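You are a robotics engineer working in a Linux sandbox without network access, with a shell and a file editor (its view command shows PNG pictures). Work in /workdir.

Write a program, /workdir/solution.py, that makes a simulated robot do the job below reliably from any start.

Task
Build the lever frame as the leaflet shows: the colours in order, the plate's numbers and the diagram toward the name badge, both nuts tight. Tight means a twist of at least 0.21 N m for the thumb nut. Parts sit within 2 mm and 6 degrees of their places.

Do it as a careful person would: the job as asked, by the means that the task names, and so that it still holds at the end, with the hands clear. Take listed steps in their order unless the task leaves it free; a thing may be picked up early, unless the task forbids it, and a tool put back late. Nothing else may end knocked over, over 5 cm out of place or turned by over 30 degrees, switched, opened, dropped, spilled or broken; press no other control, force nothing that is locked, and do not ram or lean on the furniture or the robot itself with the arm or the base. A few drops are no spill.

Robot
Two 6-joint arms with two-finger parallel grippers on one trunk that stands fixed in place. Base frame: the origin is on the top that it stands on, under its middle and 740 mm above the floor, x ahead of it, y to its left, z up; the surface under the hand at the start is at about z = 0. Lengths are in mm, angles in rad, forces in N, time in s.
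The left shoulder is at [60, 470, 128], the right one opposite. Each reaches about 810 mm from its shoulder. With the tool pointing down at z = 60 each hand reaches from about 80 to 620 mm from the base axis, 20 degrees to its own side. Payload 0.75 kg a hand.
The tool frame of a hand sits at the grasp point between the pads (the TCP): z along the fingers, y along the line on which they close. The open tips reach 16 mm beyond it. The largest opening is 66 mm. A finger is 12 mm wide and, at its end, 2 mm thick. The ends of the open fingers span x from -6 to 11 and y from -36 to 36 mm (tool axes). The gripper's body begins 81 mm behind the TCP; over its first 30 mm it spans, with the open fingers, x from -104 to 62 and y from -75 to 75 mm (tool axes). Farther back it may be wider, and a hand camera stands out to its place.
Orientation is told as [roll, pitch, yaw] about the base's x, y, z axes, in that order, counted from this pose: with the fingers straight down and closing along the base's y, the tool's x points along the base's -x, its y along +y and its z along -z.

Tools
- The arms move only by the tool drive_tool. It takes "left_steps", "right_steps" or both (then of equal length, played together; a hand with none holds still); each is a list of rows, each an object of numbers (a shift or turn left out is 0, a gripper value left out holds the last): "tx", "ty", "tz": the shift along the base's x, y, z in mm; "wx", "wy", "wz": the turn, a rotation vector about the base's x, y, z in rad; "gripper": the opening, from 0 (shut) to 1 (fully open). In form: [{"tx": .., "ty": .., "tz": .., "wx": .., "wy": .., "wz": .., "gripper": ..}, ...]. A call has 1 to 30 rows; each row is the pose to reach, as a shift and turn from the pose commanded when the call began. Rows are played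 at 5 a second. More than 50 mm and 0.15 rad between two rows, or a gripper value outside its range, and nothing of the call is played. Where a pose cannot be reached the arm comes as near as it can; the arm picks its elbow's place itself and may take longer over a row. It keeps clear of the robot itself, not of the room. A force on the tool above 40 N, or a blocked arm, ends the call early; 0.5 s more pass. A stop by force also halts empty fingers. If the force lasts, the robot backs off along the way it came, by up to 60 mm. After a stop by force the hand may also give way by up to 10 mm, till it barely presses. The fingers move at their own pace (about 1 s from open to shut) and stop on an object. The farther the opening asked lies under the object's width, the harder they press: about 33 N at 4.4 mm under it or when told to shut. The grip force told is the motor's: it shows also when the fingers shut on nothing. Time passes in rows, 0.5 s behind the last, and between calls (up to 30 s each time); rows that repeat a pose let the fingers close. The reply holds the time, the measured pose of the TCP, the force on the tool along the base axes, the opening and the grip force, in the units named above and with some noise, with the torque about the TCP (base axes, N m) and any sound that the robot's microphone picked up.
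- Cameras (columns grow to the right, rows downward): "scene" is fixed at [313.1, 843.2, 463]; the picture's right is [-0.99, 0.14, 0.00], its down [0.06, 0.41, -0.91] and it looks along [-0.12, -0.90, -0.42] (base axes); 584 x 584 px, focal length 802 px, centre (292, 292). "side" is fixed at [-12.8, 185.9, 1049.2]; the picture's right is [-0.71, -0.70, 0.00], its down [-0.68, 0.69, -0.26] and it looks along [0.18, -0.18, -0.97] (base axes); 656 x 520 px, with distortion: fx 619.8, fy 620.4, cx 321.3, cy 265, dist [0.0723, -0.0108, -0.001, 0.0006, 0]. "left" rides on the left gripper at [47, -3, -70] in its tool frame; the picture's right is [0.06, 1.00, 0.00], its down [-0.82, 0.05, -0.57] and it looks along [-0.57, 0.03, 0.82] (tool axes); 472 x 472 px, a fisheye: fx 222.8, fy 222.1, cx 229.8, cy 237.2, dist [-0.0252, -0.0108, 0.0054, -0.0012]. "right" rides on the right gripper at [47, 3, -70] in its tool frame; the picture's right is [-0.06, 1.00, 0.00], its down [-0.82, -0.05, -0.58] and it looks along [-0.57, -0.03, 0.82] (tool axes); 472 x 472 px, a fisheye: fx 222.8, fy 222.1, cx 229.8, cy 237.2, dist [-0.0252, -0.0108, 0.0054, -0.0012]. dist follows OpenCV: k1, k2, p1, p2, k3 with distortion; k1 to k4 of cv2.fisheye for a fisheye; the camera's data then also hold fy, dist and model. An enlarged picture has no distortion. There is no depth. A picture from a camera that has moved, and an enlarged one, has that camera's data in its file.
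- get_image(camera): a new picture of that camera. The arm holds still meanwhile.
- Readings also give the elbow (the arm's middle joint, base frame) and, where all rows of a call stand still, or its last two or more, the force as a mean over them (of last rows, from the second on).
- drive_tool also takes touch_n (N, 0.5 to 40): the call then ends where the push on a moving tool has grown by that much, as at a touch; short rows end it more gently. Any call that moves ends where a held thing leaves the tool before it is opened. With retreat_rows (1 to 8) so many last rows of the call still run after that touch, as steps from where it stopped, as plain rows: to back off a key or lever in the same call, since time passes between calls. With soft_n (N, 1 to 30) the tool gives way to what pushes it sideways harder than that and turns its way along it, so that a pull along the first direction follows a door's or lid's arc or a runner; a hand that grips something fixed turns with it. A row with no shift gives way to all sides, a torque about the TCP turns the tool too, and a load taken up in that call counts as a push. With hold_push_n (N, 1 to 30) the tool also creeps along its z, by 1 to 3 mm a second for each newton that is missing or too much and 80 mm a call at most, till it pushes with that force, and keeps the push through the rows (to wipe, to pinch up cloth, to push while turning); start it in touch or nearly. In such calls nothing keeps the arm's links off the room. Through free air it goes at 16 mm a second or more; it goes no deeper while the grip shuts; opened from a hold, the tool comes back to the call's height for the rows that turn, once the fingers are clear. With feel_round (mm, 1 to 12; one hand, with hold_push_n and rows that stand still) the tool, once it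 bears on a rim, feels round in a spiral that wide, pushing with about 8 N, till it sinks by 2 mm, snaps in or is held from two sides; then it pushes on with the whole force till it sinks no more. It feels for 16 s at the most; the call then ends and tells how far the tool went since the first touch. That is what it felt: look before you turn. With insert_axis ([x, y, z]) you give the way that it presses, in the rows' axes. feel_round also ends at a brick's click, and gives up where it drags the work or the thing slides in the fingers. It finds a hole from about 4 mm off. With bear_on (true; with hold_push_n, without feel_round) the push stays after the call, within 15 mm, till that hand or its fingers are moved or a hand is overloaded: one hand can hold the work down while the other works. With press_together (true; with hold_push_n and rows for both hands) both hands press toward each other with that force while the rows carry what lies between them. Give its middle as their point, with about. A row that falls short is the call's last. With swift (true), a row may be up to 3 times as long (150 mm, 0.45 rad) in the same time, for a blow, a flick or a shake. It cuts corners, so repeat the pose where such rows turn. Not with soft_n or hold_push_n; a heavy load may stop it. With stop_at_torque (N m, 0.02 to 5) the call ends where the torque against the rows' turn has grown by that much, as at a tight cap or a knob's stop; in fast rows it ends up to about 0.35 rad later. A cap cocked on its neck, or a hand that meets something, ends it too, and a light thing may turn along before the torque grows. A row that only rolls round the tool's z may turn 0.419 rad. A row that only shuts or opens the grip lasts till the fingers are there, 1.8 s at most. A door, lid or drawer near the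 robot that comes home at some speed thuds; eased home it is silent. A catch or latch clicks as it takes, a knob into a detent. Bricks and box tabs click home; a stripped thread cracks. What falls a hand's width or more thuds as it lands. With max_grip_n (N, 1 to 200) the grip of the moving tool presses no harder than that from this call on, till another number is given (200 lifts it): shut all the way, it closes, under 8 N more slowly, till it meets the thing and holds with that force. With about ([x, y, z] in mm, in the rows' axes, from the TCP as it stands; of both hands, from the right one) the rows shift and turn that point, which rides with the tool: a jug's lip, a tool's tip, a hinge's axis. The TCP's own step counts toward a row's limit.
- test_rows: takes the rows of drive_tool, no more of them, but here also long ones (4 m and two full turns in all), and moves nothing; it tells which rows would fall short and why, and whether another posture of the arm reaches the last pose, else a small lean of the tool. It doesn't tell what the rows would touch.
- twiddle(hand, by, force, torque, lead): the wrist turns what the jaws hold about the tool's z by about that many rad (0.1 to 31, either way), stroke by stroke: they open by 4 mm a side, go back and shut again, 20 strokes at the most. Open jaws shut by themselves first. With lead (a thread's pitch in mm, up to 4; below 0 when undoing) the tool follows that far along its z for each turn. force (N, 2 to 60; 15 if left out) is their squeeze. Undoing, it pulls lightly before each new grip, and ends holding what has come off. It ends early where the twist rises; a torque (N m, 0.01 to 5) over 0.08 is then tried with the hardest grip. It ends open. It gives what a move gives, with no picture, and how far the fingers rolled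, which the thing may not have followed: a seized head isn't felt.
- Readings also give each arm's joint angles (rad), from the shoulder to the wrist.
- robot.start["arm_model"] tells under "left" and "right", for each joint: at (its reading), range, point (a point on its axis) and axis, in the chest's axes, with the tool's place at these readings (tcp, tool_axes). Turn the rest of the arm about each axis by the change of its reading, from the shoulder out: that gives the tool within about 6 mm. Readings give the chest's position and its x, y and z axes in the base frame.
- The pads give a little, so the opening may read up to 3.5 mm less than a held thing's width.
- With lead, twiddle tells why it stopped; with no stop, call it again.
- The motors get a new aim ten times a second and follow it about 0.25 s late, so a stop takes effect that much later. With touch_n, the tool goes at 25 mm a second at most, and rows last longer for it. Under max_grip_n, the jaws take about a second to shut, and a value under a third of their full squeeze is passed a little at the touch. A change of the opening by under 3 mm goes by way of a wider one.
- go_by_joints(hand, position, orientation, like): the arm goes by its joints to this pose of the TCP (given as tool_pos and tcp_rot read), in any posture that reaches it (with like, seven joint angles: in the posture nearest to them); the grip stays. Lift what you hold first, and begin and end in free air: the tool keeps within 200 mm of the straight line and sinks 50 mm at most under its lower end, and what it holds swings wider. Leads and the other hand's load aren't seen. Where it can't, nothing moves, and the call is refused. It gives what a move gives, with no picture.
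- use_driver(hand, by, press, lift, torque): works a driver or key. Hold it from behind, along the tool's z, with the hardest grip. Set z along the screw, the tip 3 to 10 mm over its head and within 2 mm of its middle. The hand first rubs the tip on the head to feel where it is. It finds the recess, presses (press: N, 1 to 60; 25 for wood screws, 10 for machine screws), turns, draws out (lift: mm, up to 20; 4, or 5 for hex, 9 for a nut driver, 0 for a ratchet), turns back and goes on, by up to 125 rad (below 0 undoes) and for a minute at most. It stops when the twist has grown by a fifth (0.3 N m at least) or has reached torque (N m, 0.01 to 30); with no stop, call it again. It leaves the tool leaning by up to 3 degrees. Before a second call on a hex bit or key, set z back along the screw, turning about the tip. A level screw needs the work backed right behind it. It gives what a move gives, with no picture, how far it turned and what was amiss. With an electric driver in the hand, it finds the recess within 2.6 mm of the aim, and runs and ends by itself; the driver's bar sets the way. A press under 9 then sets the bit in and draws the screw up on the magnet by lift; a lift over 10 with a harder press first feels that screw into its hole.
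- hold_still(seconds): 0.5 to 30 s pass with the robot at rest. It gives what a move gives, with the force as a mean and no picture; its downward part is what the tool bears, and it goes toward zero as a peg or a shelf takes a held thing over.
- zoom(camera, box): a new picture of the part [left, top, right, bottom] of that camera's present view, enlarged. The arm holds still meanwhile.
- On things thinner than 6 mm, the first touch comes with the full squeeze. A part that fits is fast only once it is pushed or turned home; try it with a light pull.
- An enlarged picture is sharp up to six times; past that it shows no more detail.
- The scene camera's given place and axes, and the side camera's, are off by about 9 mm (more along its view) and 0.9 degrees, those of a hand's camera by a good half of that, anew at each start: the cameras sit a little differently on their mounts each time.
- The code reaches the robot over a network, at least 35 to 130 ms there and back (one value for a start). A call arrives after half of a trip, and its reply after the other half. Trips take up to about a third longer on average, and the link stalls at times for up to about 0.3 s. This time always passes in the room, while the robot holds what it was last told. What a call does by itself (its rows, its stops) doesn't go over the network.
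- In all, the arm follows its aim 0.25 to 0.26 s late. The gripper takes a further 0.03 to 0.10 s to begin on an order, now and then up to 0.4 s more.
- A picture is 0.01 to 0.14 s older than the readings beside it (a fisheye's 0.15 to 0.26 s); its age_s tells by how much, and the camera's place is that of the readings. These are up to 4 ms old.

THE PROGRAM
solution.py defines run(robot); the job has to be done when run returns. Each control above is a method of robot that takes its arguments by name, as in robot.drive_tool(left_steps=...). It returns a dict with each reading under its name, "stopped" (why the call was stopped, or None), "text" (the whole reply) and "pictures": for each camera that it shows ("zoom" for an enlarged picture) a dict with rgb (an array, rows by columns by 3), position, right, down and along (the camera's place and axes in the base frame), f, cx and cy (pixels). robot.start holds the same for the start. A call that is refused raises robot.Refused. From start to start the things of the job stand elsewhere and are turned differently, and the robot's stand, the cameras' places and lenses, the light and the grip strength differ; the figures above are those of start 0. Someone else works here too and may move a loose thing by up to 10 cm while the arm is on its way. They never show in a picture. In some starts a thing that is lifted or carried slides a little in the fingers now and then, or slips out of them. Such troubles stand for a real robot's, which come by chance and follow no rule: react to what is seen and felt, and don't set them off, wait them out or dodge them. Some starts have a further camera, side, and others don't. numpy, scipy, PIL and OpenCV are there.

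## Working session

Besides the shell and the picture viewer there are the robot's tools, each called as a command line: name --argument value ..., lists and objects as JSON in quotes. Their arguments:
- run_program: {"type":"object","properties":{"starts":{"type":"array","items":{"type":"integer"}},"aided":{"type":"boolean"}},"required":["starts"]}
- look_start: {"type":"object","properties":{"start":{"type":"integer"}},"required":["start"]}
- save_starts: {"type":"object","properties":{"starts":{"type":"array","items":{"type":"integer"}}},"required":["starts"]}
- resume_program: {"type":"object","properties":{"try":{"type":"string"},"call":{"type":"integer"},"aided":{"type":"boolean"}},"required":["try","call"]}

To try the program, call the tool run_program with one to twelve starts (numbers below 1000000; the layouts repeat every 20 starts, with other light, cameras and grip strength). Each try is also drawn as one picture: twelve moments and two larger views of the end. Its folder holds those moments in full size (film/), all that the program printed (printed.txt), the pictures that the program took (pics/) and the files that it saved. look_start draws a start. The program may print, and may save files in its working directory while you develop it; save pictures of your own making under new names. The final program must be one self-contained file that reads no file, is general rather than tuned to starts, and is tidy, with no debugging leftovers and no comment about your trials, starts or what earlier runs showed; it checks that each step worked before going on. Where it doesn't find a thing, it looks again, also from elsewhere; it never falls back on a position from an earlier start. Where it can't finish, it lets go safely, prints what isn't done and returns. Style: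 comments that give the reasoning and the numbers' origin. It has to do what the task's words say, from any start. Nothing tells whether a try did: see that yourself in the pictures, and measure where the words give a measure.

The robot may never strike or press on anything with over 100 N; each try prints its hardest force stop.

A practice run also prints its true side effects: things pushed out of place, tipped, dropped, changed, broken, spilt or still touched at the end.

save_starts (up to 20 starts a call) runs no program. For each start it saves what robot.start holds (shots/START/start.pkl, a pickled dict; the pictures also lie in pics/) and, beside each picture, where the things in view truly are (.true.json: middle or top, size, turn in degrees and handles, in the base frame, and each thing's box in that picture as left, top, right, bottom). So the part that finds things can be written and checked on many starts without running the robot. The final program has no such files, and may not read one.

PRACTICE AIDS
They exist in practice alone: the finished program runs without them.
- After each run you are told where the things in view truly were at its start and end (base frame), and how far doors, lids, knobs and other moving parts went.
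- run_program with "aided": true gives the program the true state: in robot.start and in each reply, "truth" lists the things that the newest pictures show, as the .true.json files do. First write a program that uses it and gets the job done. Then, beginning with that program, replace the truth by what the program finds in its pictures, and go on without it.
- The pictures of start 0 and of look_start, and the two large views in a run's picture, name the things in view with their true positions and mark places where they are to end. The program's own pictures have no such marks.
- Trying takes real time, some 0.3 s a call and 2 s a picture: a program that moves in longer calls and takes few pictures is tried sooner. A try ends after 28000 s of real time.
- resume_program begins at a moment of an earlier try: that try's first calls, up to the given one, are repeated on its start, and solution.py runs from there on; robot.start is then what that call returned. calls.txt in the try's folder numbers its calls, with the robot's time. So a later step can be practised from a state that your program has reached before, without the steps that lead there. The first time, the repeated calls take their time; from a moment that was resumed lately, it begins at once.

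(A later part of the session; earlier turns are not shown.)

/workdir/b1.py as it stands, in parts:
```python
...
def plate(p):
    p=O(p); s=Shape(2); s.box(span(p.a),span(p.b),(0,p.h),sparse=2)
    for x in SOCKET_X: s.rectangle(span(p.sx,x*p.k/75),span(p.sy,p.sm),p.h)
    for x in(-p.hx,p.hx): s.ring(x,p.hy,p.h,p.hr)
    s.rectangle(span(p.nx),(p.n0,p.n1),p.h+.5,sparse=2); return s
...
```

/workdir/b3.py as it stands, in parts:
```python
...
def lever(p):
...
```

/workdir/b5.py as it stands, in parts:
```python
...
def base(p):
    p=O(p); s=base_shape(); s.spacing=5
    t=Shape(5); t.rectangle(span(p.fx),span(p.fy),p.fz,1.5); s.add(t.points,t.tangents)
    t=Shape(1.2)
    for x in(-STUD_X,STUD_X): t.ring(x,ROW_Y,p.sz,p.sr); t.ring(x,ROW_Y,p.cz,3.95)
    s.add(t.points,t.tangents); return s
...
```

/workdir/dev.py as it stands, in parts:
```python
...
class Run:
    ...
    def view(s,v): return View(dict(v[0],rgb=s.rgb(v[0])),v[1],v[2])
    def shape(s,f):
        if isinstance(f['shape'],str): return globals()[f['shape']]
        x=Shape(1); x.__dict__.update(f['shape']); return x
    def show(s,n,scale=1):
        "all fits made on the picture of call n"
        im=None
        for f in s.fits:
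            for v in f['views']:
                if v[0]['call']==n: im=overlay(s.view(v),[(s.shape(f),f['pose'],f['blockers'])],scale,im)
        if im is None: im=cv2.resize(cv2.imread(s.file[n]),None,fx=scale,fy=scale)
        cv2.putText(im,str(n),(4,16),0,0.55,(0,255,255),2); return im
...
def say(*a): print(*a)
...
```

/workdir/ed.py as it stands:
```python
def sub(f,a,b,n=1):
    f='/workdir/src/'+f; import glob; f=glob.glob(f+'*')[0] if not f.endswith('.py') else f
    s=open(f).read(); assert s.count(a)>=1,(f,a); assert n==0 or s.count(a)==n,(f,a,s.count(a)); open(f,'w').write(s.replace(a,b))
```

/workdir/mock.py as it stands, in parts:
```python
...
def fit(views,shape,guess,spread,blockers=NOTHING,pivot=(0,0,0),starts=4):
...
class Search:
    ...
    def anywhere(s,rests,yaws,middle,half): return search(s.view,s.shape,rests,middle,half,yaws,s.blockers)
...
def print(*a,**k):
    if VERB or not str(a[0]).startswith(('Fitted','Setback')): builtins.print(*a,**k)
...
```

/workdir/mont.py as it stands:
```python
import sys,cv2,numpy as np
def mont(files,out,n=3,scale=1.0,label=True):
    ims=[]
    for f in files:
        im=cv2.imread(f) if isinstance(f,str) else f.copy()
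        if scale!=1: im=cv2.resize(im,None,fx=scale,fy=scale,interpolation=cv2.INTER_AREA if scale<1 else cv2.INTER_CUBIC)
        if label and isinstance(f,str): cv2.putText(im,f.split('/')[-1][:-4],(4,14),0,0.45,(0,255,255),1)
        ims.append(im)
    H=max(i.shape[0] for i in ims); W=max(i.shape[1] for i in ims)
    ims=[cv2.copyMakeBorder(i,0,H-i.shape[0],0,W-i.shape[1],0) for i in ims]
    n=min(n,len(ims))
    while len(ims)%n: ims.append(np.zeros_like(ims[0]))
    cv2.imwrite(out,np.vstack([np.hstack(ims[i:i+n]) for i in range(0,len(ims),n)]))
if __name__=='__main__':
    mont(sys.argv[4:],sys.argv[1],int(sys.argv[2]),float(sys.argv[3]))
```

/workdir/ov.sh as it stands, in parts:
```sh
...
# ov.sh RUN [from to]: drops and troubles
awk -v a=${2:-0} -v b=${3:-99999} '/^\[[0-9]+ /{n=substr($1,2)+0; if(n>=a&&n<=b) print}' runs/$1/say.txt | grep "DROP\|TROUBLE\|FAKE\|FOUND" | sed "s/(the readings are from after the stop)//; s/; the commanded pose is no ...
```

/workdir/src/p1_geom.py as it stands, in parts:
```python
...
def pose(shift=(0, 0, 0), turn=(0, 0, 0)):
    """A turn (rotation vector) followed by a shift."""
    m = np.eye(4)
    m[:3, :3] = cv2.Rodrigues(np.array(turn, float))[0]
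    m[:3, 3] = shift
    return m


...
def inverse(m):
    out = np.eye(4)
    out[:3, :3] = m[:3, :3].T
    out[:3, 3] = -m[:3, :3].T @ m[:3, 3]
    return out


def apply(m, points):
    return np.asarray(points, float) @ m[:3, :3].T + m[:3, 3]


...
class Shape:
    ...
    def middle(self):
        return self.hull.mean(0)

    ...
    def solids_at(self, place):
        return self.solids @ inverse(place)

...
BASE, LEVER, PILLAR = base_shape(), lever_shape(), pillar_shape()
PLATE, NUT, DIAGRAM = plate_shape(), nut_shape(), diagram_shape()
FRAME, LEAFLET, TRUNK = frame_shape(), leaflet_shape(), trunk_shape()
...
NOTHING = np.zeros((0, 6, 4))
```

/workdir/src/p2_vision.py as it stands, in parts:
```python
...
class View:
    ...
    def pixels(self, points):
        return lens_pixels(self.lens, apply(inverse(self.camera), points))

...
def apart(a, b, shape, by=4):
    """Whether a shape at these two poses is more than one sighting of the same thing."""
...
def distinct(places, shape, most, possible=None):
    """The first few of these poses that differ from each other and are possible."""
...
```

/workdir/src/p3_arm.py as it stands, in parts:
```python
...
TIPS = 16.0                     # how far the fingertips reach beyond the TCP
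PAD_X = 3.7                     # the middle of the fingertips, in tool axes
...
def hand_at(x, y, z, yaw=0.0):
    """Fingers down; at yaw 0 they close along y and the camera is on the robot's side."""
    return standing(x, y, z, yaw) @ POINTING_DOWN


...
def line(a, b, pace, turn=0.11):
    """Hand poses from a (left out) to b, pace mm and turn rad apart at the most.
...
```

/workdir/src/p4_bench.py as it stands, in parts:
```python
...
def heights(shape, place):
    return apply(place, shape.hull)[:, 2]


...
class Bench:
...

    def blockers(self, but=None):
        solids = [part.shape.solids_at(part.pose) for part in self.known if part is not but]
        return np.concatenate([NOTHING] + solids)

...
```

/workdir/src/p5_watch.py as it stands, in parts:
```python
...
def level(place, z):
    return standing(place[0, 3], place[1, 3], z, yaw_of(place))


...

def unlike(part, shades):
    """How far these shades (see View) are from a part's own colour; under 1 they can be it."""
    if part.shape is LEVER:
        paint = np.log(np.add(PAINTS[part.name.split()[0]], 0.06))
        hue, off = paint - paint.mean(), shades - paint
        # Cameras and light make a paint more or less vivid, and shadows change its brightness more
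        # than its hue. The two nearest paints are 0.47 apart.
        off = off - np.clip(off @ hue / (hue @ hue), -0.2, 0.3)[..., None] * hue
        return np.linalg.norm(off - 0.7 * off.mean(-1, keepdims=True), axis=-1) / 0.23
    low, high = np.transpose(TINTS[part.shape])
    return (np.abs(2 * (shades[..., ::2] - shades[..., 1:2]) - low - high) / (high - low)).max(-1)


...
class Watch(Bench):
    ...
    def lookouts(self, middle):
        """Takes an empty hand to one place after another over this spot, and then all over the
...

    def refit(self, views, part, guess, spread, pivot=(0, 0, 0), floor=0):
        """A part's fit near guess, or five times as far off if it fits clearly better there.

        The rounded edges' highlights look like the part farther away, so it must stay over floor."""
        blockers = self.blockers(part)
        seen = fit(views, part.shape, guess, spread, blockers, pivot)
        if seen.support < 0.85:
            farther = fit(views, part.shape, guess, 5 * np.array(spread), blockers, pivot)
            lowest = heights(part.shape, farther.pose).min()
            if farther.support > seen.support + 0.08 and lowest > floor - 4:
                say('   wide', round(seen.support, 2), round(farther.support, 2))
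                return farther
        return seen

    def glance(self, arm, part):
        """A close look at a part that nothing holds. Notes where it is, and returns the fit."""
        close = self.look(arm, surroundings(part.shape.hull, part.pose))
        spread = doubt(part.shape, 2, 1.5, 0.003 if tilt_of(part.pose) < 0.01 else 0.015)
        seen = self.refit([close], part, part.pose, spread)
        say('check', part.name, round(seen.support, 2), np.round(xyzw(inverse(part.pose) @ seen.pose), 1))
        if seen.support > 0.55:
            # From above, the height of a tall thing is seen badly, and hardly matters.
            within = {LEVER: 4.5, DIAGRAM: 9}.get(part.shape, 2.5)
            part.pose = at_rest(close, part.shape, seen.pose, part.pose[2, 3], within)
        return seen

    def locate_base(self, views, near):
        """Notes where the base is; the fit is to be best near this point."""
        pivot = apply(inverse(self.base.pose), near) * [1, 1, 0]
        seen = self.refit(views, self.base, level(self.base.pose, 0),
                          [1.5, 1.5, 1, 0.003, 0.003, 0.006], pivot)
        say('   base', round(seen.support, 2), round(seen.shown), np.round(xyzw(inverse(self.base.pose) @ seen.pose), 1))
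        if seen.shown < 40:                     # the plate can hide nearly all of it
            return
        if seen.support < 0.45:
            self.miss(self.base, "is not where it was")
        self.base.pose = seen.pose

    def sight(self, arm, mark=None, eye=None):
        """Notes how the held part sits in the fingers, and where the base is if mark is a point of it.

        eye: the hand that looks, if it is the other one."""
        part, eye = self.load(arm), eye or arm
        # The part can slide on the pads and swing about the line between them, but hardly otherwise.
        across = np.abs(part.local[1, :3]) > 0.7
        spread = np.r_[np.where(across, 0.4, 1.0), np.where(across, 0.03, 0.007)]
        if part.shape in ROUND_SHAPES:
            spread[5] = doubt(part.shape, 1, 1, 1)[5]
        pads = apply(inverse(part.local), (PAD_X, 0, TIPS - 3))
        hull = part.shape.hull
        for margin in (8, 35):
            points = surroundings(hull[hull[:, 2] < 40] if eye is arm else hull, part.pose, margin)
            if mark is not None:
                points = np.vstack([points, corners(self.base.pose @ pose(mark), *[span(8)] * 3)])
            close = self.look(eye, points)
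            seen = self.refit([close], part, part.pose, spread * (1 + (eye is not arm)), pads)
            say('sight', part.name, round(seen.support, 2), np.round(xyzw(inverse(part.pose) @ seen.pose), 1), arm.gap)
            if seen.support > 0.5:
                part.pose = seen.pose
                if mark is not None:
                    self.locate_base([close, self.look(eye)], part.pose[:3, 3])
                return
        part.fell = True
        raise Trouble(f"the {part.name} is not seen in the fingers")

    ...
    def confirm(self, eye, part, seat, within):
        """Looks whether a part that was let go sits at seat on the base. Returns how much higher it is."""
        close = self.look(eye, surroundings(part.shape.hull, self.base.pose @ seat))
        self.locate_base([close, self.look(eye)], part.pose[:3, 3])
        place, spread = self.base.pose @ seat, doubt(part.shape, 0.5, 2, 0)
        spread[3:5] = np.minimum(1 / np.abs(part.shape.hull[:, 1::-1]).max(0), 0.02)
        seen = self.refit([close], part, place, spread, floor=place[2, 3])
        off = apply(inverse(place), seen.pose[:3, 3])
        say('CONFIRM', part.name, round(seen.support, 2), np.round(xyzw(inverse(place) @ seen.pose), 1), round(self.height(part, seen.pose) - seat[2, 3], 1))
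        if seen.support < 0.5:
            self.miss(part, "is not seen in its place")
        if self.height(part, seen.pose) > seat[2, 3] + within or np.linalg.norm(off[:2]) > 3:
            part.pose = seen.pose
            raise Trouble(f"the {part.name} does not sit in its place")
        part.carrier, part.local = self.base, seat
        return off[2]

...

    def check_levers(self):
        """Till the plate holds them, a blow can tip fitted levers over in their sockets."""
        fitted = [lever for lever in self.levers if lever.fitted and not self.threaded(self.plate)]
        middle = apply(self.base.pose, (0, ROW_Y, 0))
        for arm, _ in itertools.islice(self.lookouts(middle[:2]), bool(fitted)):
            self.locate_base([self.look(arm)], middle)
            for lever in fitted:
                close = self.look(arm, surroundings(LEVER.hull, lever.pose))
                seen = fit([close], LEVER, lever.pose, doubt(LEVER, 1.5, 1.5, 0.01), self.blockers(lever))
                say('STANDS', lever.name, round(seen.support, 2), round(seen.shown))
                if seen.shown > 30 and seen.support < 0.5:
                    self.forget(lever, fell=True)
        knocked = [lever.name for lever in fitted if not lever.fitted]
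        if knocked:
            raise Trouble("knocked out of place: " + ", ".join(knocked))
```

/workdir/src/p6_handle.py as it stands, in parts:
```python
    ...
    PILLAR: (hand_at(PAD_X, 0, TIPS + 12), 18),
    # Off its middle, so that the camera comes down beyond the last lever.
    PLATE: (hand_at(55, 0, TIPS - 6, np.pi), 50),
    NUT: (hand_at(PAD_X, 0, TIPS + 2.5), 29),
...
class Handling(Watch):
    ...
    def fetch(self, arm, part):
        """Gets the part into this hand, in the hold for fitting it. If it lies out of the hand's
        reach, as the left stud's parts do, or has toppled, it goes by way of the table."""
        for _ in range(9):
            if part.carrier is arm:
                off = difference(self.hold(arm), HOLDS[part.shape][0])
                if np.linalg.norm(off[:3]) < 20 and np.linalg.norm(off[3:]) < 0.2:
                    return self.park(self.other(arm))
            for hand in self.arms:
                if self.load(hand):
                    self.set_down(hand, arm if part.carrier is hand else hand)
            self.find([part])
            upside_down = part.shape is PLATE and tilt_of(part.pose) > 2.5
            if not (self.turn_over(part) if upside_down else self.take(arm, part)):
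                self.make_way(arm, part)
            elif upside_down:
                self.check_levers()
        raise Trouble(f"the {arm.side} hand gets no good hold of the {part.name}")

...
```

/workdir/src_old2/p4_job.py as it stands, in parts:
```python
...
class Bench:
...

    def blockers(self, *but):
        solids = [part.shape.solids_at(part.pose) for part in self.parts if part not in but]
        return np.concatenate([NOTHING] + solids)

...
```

```bash
cd /workdir; cat > ta.py <<'E'
from dev import *
r=Run('038_start52')
ns=[n for n in sorted(r.file) if 245<=n<=293]; print(ns)
mont([r.show(n,1) for n in ns[:3]+ns[-3:]],'v/a.png',3,1)
E
python3 ta.py
```

```text
[245, 247, 255, 256, 259, 263, 265, 270, 274, 276, 278, 279, 283, 285, 287, 289, 292]
```

View /workdir/v/a.png

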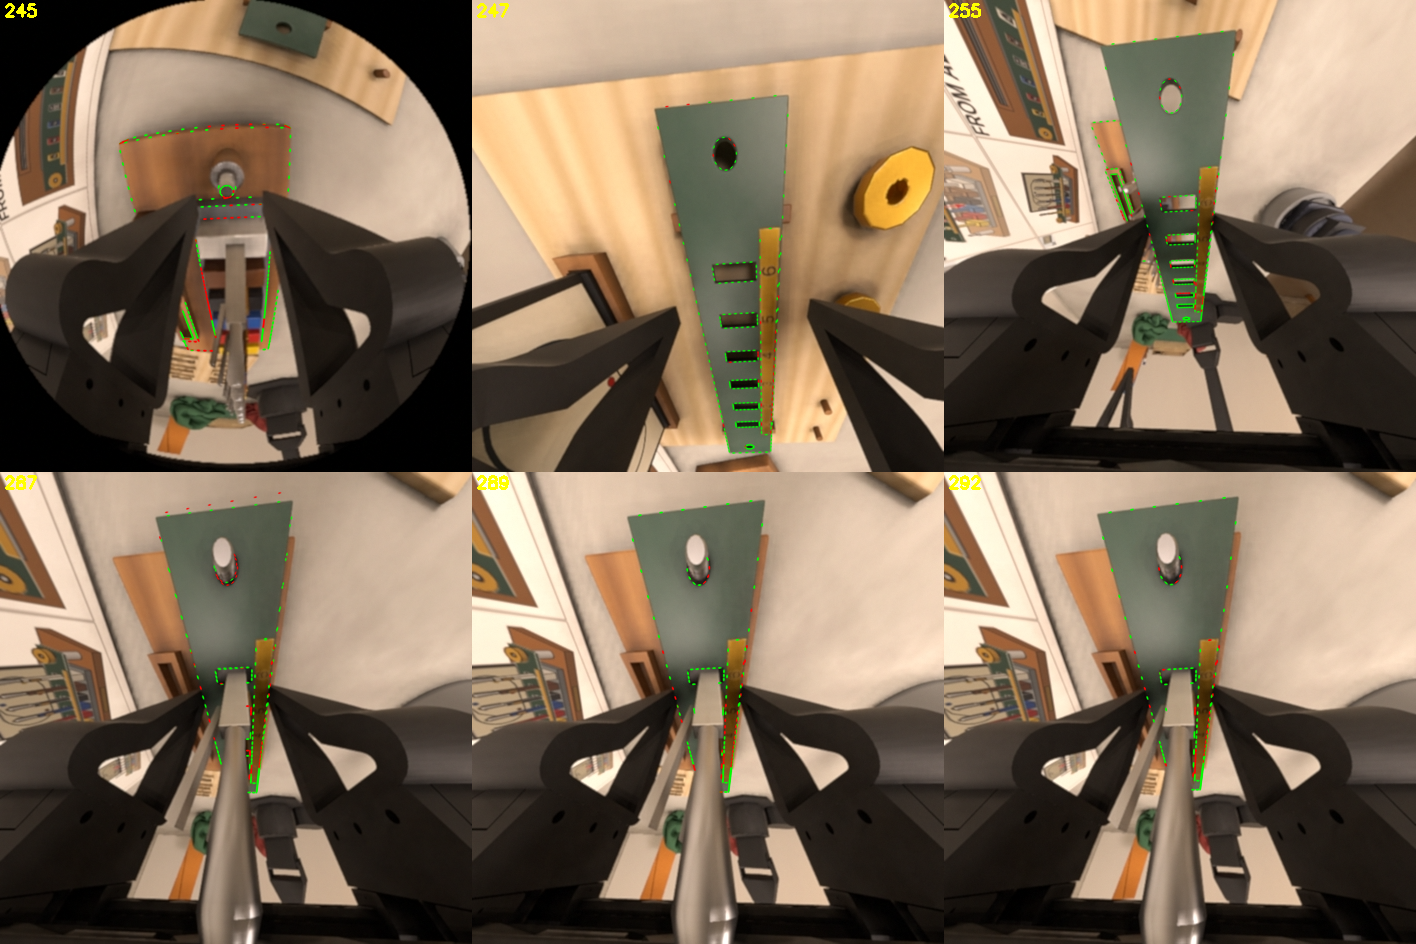

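```bash
cd /workdir; cat > ta.py <<'E'
from dev import *
ims=[]
for s in (52,56,60):
    r=Run(f'038_start{s}')
    L=open(r.dir+'/say.txt').read().splitlines()
    n=[int(l.split()[0][1:]) for l in L if 'check plate' in l][0]
    f=[f for f in r.fits if f['n']==n and f['shape']=='PLATE'][-1]; v=r.view(f['views'][0])
    xs=np.arange(30,140,0.25); ys=np.arange(40,-40,-0.25)
    P=np.stack([*np.meshgrid(xs,ys),np.zeros((len(ys),len(xs)))],-1)
    px=v.pixels(apply(f['pose'],P.reshape(-1,3))).reshape(len(ys),len(xs),2).astype(np.float32)
    im=cv2.remap(v.lens['rgb'][:,:,::-1].copy(),px,None,cv2.INTER_CUBIC)
    for x in range(40,140,10):
        c=int((x-30)*4); cv2.line(im,(c,0),(c,25),(0,0,255),1); cv2.putText(im,str(x),(c-10,38),0,0.35,(0,0,0),1)
    ims.append(im)
mont(ims,'v/a.png',3,1)
E
python3 ta.py
```

```text
(no output)
```

View /workdir/v/a.png

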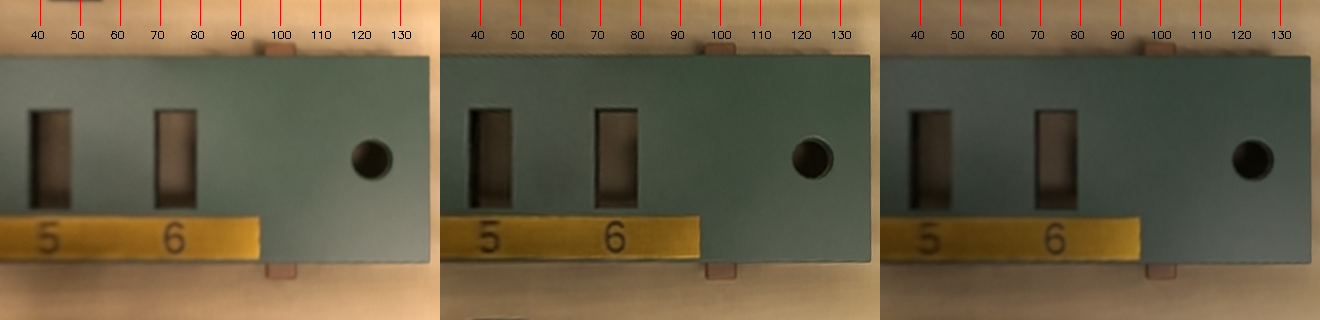

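```bash
cd /workdir; ls runs | grep -E "^03[67]"; for d in 036_start42 037_start47; do grep -E "gap|sight plate|TROUBLE|FOUND plate" runs/$d/say.txt | cut -c1-130 | head -20; echo; done
```

```text
036_start42
037_start47
[301 464s] FOUND plate [195.8 31. 10.6 22.1 -16.7 -74.9]
[331 512s] FOUND plate [163.5 35.1 -0. -1.7 1.9 -73. ]
[340 530s] gap 49.7 [-1.4 -0.7 -4.4 0.2 -0.6 -0.3]
[347 536s] sight plate 0.89 [ -2.7 0.9 -15.8 -0.4 8.5 0.3] 49.7
[362 580s] gap 49.5 [-0.3 6.9 -2.2 -0.2 -0.2 -0.5]
[366 590s] sight plate 0.91 [ 1.8 1. -5.4 0.2 -6.9 -0.7] 49.3
[370 594s] sight plate 0.89 [-0. 0.1 -0.1 0.1 -0.2 -0. ] 49.3
[381 606s] sight plate 0.87 [ 0.1 -0.1 -0.3 0. -0.4 0.1] 49.3
[383 608s] sight plate 0.84 [-0.1 0. -0.1 -0. -0. -0. ] 49.3
[386 612s] sight plate 0.82 [-0.1 0.1 0. 0. -0.1 -0. ] 49.3
[389 615s] sight plate 0.79 [ 0. -0.2 -0.4 -0.1 -0.2 0.1] 49.3
[394 620s] sight plate 0.81 [ 0. 0. 0.2 0. 0.1 -0. ] 49.3
[396 622s] sight plate 0.82 [ 0. -0. -0.2 0. -0. 0. ] 49.3
[408 635s] sight plate 0.82 [-0.1 -0.1 -0. 0. -0.2 0. ] 49.3
[410 638s] sight plate 0.79 [ 0.1 -0.3 0.1 -0.1 -0.1 0.3] 49.3
[412 642s] sight plate 0.81 [ 0.2 -0.3 -0.5 -0.1 -0.7 0.2] 49.3
[414 648s] sight plate 0.76 [ 0. -0.2 -0.1 0. -0. 0.1] 49.3

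[638 967s] FOUND plate [112.2 92.3 -0.5 -0.7 -1.1 101. ]
[654 987s] gap 49.6 [ 1.8 -6.4 -0.9 0.6 0. -0.6]
[658 991s] sight plate 0.84 [ 1.7 1.1 -15.7 -0. 7.4 0.6] 49.5
[669 1006s] gap 49.1 [-0.3 -0.3 -1.8 0.1 -0.3 -0.2]
[674 1025s] sight plate 0.83 [ 0.7 -0.3 0.7 -0.1 0. 0.1] 49.1
[678 1029s] sight plate 0.83 [-0.1 0. -0.1 -0.1 -0.1 -0. ] 49.1
[685 1036s] sight plate 0.78 [-0. -0. -0. -0.1 -0.1 0. ] 49.1
[690 1041s] sight plate 0.76 [ 0.1 0. -0. -0.1 -0. -0. ] 49.1
[692 1043s] sight plate 0.71 [ 0.1 -0. -0. -0.1 -0. 0. ] 49.1
[695 1046s] sight plate 0.73 [-0.1 -0.1 -0. -0. -0.1 0. ] 49.1
[697 1047s] sight plate 0.75 [ 0. -0. -0.1 -0. -0.1 -0. ] 49.1
[699 1048s] sight plate 0.77 [ 0. 0.1 0.2 -0.1 0.1 -0. ] 49.1
[704 1053s] sight plate 0.71 [-0.1 -0.1 0.3 0. 0.1 0. ] 49.1
[706 1056s] sight plate 0.61 [-0. -0.3 -0. 0.1 0. 0.1] 49.1
```

```bash
cd /workdir; cat > e.py <<'E'
from ed import sub
sub('p6', '''    # Off its middle, so that the camera comes down beyond the last lever.
    PLATE: (hand_at(55, 0, TIPS - 6, np.pi), 50),''', '''    # Off its middle, so that the camera comes down beyond the last lever. Leaning, the hand also
    # gets that lever's handle between the two bars that lie 73 mm behind the TCP, 30 mm apart.
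    PLATE: (pose((57, 0, 0), (0, 0.13, 0)) @ hand_at(0, 0, TIPS - 6, np.pi), 50),''')
sub('p5', '''    def refit(self, views, part, guess, spread, pivot=(0, 0, 0), floor=0):
        """A part's fit near guess, or five times as far off if it fits clearly better there.

        The rounded edges' highlights look like the part farther away, so it must stay over floor."""
        blockers = self.blockers(part)
        seen = fit(views, part.shape, guess, spread, blockers, pivot)
        if seen.support < 0.85:
            farther = fit(views, part.shape, guess, 5 * np.array(spread), blockers, pivot)
            lowest = heights(part.shape, farther.pose).min()
            if farther.support > seen.support + 0.08 and lowest > floor - 4:
                say('   wide', round(seen.support, 2), round(farther.support, 2))
                return farther
        return seen

''', '')
sub('p5', '''def unlike(part, shades):''', '''def refit(views, shape, guess, spread, blockers, pivot=(0, 0, 0), floor=0):
    """A shape's fit near guess, or five times as far off if it fits clearly better there.

    The rounded edges' highlights look like the shape farther away, so it must stay over floor."""
    seen = fit(views, shape, guess, spread, blockers, pivot)
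    if seen.support < 0.85:
        farther = fit(views, shape, guess, 5 * spread, blockers, pivot)
        if farther.support > seen.support + 0.08 and heights(shape, farther.pose).min() > floor - 4:
            say('   wide', round(seen.support, 2), round(farther.support, 2))
            return farther
    return seen


def unlike(part, shades):''')
sub('p5', '''        seen = self.refit([close], part, part.pose, spread)
''', '''        seen = refit([close], part.shape, part.pose, spread, self.blockers(part))
''')
sub('p5', '''        pivot = apply(inverse(self.base.pose), near) * [1, 1, 0]
        seen = self.refit(views, self.base, level(self.base.pose, 0),
                          [1.5, 1.5, 1, 0.003, 0.003, 0.006], pivot)
''', '''        guess, pivot = level(self.base.pose, 0), apply(inverse(self.base.pose), near) * [1, 1, 0]
        spread, blockers = np.array([1.5, 1.5, 1, 0.003, 0.003, 0.006]), self.blockers(self.base)
        if self.plate.fitted:
            # So little of the base shows now that its shadow can pass for its end. The plate's
            # edges rule that out, but with 0.8 mm of play they are only good for a first fit.
            guess = refit(views, FRAME, guess, spread, self.blockers(self.base, self.plate), pivot).pose
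            seen = fit(views, BASE, guess, spread / 3, blockers, pivot, starts=1)
        else:
            seen = refit(views, BASE, guess, spread, blockers, pivot)
''')
sub('p5', '''            seen = self.refit([close], part, part.pose, spread * (1 + (eye is not arm)), pads)
''', '''            seen = refit([close], part.shape, part.pose, spread, self.blockers(part), pads)
''')
sub('p5', '''        pads = apply(inverse(part.local), (PAD_X, 0, TIPS - 3))
        hull = part.shape.hull
''', '''        if eye is not arm:                      # the errors of two arms add up
            spread *= 2
        pads = apply(inverse(part.local), (PAD_X, 0, TIPS - 3))
        hull = part.shape.hull
''')
sub('p5', '''        seen = self.refit([close], part, place, spread, floor=place[2, 3])
''', '''        seen = refit([close], part.shape, place, spread, self.blockers(part), floor=place[2, 3])
''')
sub('p4', '''    def blockers(self, but=None):
        solids = [part.shape.solids_at(part.pose) for part in self.known if part is not but]''', '''    def blockers(self, *but):
        solids = [part.shape.solids_at(part.pose) for part in self.known if part not in but]''')
sub('p5', '''    def check_levers(self):
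        """Till the plate holds them, a blow can tip fitted levers over in their sockets."""
''', '''    def check_frame(self):
        """A blow can shift the base and, till the plate holds them, tip levers over in their sockets."""
''')
sub('p5', '''itertools.islice(self.lookouts(middle[:2]), bool(fitted)):''', '''itertools.islice(self.lookouts(middle[:2]), 1):''')
E
python3 e.py; sed -i 's/check_levers/check_frame/' src/p6_handle.py; grep -n "check_levers\|self.refit" src/*.py mock.py; cat src/p[0-9]*.py | grep -v "^ *say(" | awk '{l=length($0); if(l>100)a++; if(l>105)b++; if(l>110)c++} END{print a,b,c}'; cat mocks.sh; which black autopep8 flake8 pyflakes pycodestyle
```

```text
110 32 7
#!/bin/bash
# mocks.sh "args" "args" ... two at a time
printf '%s\n' "$@" | xargs -P2 -I{} sh -c 'OMP_NUM_THREADS=1 OPENBLAS_NUM_THREADS=1 timeout 280 python3 /workdir/mock.py {} > "/tmp/mk_{}.txt" 2>&1'
for a in "$@"; do echo "== $a"; cut -c1-200 "/tmp/mk_$a.txt" | tail -${N:-14}; donewhich: no black in (/usr/local/sbin:/usr/local/bin:/usr/sbin:/usr/bin:/sbin:/bin)
which: no autopep8 in (/usr/local/sbin:/usr/local/bin:/usr/sbin:/usr/bin:/sbin:/bin)
which: no flake8 in (/usr/local/sbin:/usr/local/bin:/usr/sbin:/usr/bin:/sbin:/bin)
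which: no pyflakes in (/usr/local/sbin:/usr/local/bin:/usr/sbin:/usr/bin:/sbin:/bin)
which: no pycodestyle in (/usr/local/sbin:/usr/local/bin:/usr/sbin:/usr/bin:/sbin:/bin)
```

```bash
cd /workdir; cat > e.py <<'E'
from ed import sub
sub('p5', '''        guesses = distinct(Search(view, BASE, NOTHING).anywhere(rests, yaws, self.base.pose[:2, 3], 110), BASE, 4)
        for spread in ([6, 6, 12, 0.06, 0.06, 0.03], [2, 2, 3, 0.01, 0.01, 0.005]):
            fits = [fit([view], BASE, guess, spread, starts=2) for guess in guesses or [self.base.pose]]
''', '''        shape = FRAME if self.plate.fitted else BASE
        places = Search(view, shape, NOTHING).anywhere(rests, yaws, self.base.pose[:2, 3], 110)
        guesses = distinct(places, shape, 4) or [self.base.pose]
        for spread in ([6, 6, 12, 0.06, 0.06, 0.03], [2, 2, 3, 0.01, 0.01, 0.005]):
            fits = [fit([view], shape, guess, spread, starts=2) for guess in guesses]
''')
E
python3 e.py; for f in src/p[0-9]*.py; do awk -v f=$(basename $f | cut -c1-2) 'length($0)>100 && $0 !~ /^ *say\(/ {print f":"NR":"$0}' $f; done
```

```text
p1:114:        """Spots that show its colour. They lie inside it, so as to stay on it if its pose is off."""
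p1:156:        ends = np.array([[(u[i], v[j], w) for i, j in ((0, 0), (0, 1), (1, 1), (1, 0))] for u, v, w in ends])
p1:158:            self.hull = np.vstack([self.hull, np.linspace(a, b, 2 + int(np.linalg.norm(b - a) / 15))])
p1:195:            cosine = (radii[0] + taper * (eye[2] - z[0])) / max(np.hypot(eye[0] - x, eye[1] - y), 1e-6)
p1:199:                low, high = np.c_[x + np.cos(a) * np.array(radii), y + np.sin(a) * np.array(radii), z]
p1:206:    """Which points lie behind a solid. Solids shrink by 0.15 mm so as not to hide their own edges."""
p1:221:    for points, body in ((apply(between, shape.hull), other), (apply(inverse(between), other.hull), shape)):
p1:283:    """Block, stem and round handle; a brass tag on the front and the catch behind tell its way round."""
p1:296:    s.core = np.array([(x, y, z) for x in (-5, 0, 5) for y in np.linspace(-17, 17, 6) for z in (17, 29)]
p1:297:                      + [(0, -2, z) for z in range(40, 86, 5)])         # the handle is of bare steel
p1:319:    s.core = np.array([(x, y, 2.5) for x in (-105, -60, -30, 0, 30, 60, 105) for y in (-7, 2, 11, 19)])
p1:362:    """The robot's column and its arms' feet. It keeps its hands off them, but not what they hold."""
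p2:11:    """OpenCV's fisheye model: how far from the middle, in focal lengths, a ray at this angle shows."""
p2:39:        return np.log(self.image / np.median(self.image[(light >= low) & (light <= high)], 0) + 0.06)
p2:56:        """The pixels of a whole view that are outside the lens, or on solids that stand over height."""
p2:58:        out = np.stack(np.meshgrid(ticks - self.lens["cx"], ticks - self.lens["cy"]), 2).reshape(-1, 2)
p2:78:        masks = [edges & (np.abs(wrap(angle - i * step, np.pi)) < 0.9 * step) for i in range(DIRECTIONS)]
p2:129:        pixels = self.pixels[some] + np.einsum("nij,kj->kni", self.motion[some], steps, optimize=True)
p2:178:    weakest = eigvalsh(normals.T * hits @ normals, normals.T * shares @ normals + 1e-6 * np.eye(2))[0]
p2:202:        steps = np.vstack([best, np.repeat(best, 25, 0) + chance.normal(size=(750, 6)) * spread * scale])
p2:218:        return np.abs(a.mean(0) - b.mean(0)).max() > by or abs(unit(a[1] - a[0]) @ unit(b[1] - b[0])) < 0.95
p2:257:        return np.int32(pixels.clip(0, self.view.size - 1) + self.RIM + 0.5) @ self.maps.strides[:0:-1]
p2:270:        sort[:, :64] = np.round(np.arctan2(along[..., 0], -along[..., 1]) / np.pi * DIRECTIONS) % DIRECTIONS
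p2:273:            shifts = [np.multiply.outer(self.view.pixels(points + way) - pixels, ticks) for way in np.eye(3)[:2]]
p2:274:            x, y = (self.maps.strides[:0:-1] @ np.int32(shift.clip(-self.RIM / 2, self.RIM / 2).round())
p2:278:        return found[:, :64].sum(1, np.uint16) / 64 + found[:, 64:].sum(1, np.uint16) / len(self.core)
p2:283:        rests: the shape's poses on the spot (how it lies, how high) before it is turned by one of yaws."""
p2:289:                         if self.shape not in ROUND_SHAPES or abs(rest[2, 2]) < 0.99 or yaw < yaws[0] + 0.4])
p3:17:# The shoulder's lag, and its droop under the arm's weight, grow with the reach; these are for 400 mm.
p3:82:        # The pose last commanded: the hand starts out told to point straight down, and sags from it.
p3:163:        reach = np.linalg.norm((apply(self.forward(joints)[0], (0, 0, -110)) - self.points[1])[:2]) / 400
p3:168:        """Sets the fingers' opening, then sends the aims; a step too long for one row takes several."""
p3:172:        path = path[grip is None:]              # a first row that stands still waits for the fingers
p3:183:            if reply["stopped"] or np.linalg.norm(behind[:3]) > 45 or np.linalg.norm(behind[3:]) > 0.25:
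p3:222:            self.drag = np.clip(self.drag + 0.4 * missed * self.heading, -FRICTION_LAG, FRICTION_LAG)
p3:240:                # shoulder, which jumps too, is left alone if the others keep the height well enough.
p3:301:        doubt = np.linalg.inv(seen.information + 1e-3 * np.eye(6)) + np.diag([0.3] * 3 + [0.0017] * 3) ** 2
p4:47:        self.known = []                         # the parts that have been seen, and not missed since
p4:83:        """The corners of the shortest way there that keeps margin off all things, if there is one."""
p5:17:        PLATE: [(0, 10), (20, 10), (55, 10), (90, 10), (160, 10), (180, 10), (0, 60), (20, 60), (0, 139)],
p5:31:    One picture tells the distance worst, so the shape gets to that height along the line of sight."""
p5:53:    """The spread for a fit. Its ends being off tells a shape's yaw; a pillar shows no yaw at all."""
p5:99:            _, green, blue = shade_at(view, apply(place, np.linspace((-90, y, z), (90, y, z))), solids)
p5:108:    """Poses in which a shape may come to rest after a fall, with its painted middle over the origin."""
p5:148:            guesses = [best.pose @ pose((x, 0, 0)) for x in range(-60, 61, 30)]     # the sockets look alike
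p5:192:        tours = [(middle, lookout) for lookout in LOOKOUTS] + [(spot, LOOKOUTS[0]) for spot in elsewhere]
p5:205:        on_base = np.abs(apply(inverse(self.base.pose) @ place, shape.hull))[:, :2] < BASE.hull.max(0)[:2]
p5:225:            search = Search(view, shape, blockers, np.min([unlike(part, view.shades) for part in parts], 0))
p5:226:            places = search.anywhere(ways_to_lie(shape), np.radians(np.arange(0, 360, step)), middle, 175)
p5:228:            places = [place for _, place in sorted(map(search.any_way, places), key=lambda pair: pair[0])]
p5:231:            places = Search(view, shape, blockers).anywhere(rests, np.radians(np.arange(-130, -49, step)), middle, 175)
p5:232:        return distinct(places, shape, 8 + 2 * len(parts), lambda place: self.which(view, parts, place, fallen))
p5:248:                seen = fit([close], shape, guess.pose, spread * [0.6, 0.6, 1, 1, 1, 1], blockers, shape.middle)
p5:257:        is; four from different sides tell it well. Returns its pose, or None if they don't show it."""
p5:262:        turned = pose((0, 0, 2 * pivot[2]), (np.pi, 0, 0)) if shape is NUT else standing(0, 0, 0, np.pi)
p5:266:            each = [fit([view], shape, joint, doubt(shape, 0.6, 0.6, 0.004), blockers, pivot, starts=1)
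p5:290:            for fallen, shape in itertools.product((False, True), (DIAGRAM, PLATE, LEVER, PILLAR, NUT)):
p5:300:                place = self.examine(alike[0].shape, place) if self.which(view, alike, place) else None
p5:346:            guess = refit(views, FRAME, guess, spread, self.blockers(self.base, self.plate), pivot).pose
p5:358:        """Notes how the held part sits in the fingers, and where the base is if mark is a point of it.
p5:362:        # The part can slide on the pads and swing about the line between them, but hardly otherwise.
p5:389:        return apply(inverse(self.base.pose) @ (part.pose if place is None else place), foot)[:, 2].max()
p5:392:        """Looks whether a part that was let go sits at seat on the base. Returns how much higher it is."""
p5:415:        """A blow can shift the base and, till the plate holds them, tip levers over in their sockets."""
p5:422:                seen = fit([close], LEVER, lever.pose, doubt(LEVER, 1.5, 1.5, 0.01), self.blockers(lever))
p6:36:    return [(standing(0, 0, 0, yaw) @ tool, width) for yaw in (TWELVE if shape in ROUND_SHAPES else [0])]
p6:54:    standing_up = [pinch for pinch in pinches(shape, (0.1, -0.1, 0.35, -0.35, 0.8, -0.8, 0.92, -0.92))
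p6:58:        others = [(pose((x, 0, 0)) @ pinch, width) for x in (-112, 112) for pinch, width in standing_up]
p6:71:        """How handy this pose of the hand is; -inf if it leans too far or has less room than least."""
p6:83:        if part.shape is PLATE:                 # but its edge is too thin for a finger that is held up
p6:92:                    options.append((self.worth(arm, tool, opening, part, room), tool, width, opening))
p6:99:        """Picks a part up with the best grasp there is, with this hand if it can, and returns which."""
p6:120:        self.travel(arm, self.in_the_clear(arm, raised(part.pose @ grasp, over + 18), opening), opening)
p6:158:        """Where to put the held part, upright if it can be, so that taker gets a better hold of it."""
p6:165:            if part.shape in ROUND_SHAPES and abs(rest[2, 2]) < 0.5:    # it lies on any of its sides
p6:166:                rest = min((rest @ standing(0, 0, 0, yaw) for yaw in TWELVE), key=lambda m: (m @ grasp)[2, 2])
p6:184:        """With no taker the part is only to be got rid of, and goes down by touch instead of by sight."""
p6:211:            return standing(124 * end, 0, 2, yaw) @ pose(turn=(0, swing, 0)) @ hand_at(PAD_X, 0, TIPS - 2)
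p6:216:        others = [(part.shape, part.pose) for part in self.known if part is not plate] + [(TRUNK, np.eye(4))]
p6:218:        places = [place for place in places if all(clearance(PLATE, place, *other) > 10 for other in others)]
p6:221:            arc = [place @ pose((260 * end * (np.sin(a) - 1), 0, 260 * np.cos(a))) @ held(end, yaw, 0)
p6:244:        """Within 25 mm of the base, the levers keep the open hand from the plate. So the shut fingers
p6:248:        if (place[1, 3] > -55 or abs(place[2, 2]) < 0.7 or clearance(PLATE, place, BASE, np.eye(4)) > 25
p6:253:            """Its two ends. The hand stands up as it goes, which keeps it off the robot's column."""
p6:257:            return [end @ pose(turn=(0, -angle, 0)) @ hand_at(PAD_X, 0, TIPS) for end, angle in ends]
p6:261:            if all(arm.reaches(end) and self.room(arm, end, 0, (plate, self.other(arm))) > 3 for end in ends):
p6:282:                       and other not in (part, self.base) and distance(other) < within), key=distance)
p6:285:        """The hand is 160 mm wide, so to get at a part among others it puts the nearest one aside."""
p7:18:        So the part leans, dips its lowest corner in, slides it into the mouth's corner, and stands up.
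p7:20:        way: the corner's places, in mm inward of and above the mouth's corner, and the lean's share."""
p7:24:            dipped = pose(np.add(mouth, [x * inward[0], y * inward[1], z]), share * np.radians(lean))
p7:29:            self.travel(eye, self.base.pose @ pose((-60, -85, 225), (0.7, 0, 0)) @ hand_at(0, 0, 0, QUARTER), WIDEST)
p7:35:            arm.settle(at(2, 2, 3, 1), 0.8, apply(part.local, corner), turn=0.015 if eye is arm else 0.008)
p7:49:        farthest = self.base.pose @ seat @ pose((12, 0, 36), 0.5 * np.radians(lean)) @ HOLDS[LEVER][0]
p7:54:        self.dip_in(arm, arm, lever, seat, (-9, -22, 0), (-9.3, -22.3, GRID_TOP - SLAB_TOP), lean, way)
p7:60:        way = [(2, 0, 24, 0.5), (3, 2, -2.5, 1), (3, -2, -4, 1), (2, -0.3, -5, 1), (-2, -0.3, -6, 1),
p7:66:        """A function that gives the hand's pose for the held part at a height on this axis of the base."""
p7:92:            arm.settle(at(top + 3), 0.5, part.local[:3, 3], turn=0.006 if part.shape is PLATE else 0.015)
p7:125:        """A plate that rubs on the levers swings in the fingers and jams, so it goes down in stages,
p7:173:        if nut.carrier in self.arms or np.linalg.norm(place[:2, 3]) > 5 or place[2, 3] > STUD_TOP - 3:
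p7:188:        With a pitch of 1.25 mm it takes some 40 strokes; after every ten the hand takes aim anew."""
p7:190:            return self.base.pose @ stud @ standing(0, 0, height, turn) @ hand_at(PAD_X - 0.5, 0, TIPS)
p7:207:            """One stroke with the hardest grip, in steps that add 0.07 N m once the nut is seated."""
p7:238:        self.known = [self.base]                # on a second try, one part may have passed for another
p7:243:        """What the leaflet shows, in its order: each step's name, its method, the part and its place."""
p7:244:        steps = [(f"the {lever.name}", self.set_lever, lever, x) for lever, x in zip(self.levers, SOCKET_X)]
p7:248:        steps += [(f"the {name} pillar", self.set_pillar, p, side) for p, (name, side) in zip(self.pillars, sides)]
p7:250:        steps += [(f"the {name} nut", self.set_nut, n, side) for n, (name, side) in zip(self.nuts, sides)]
```

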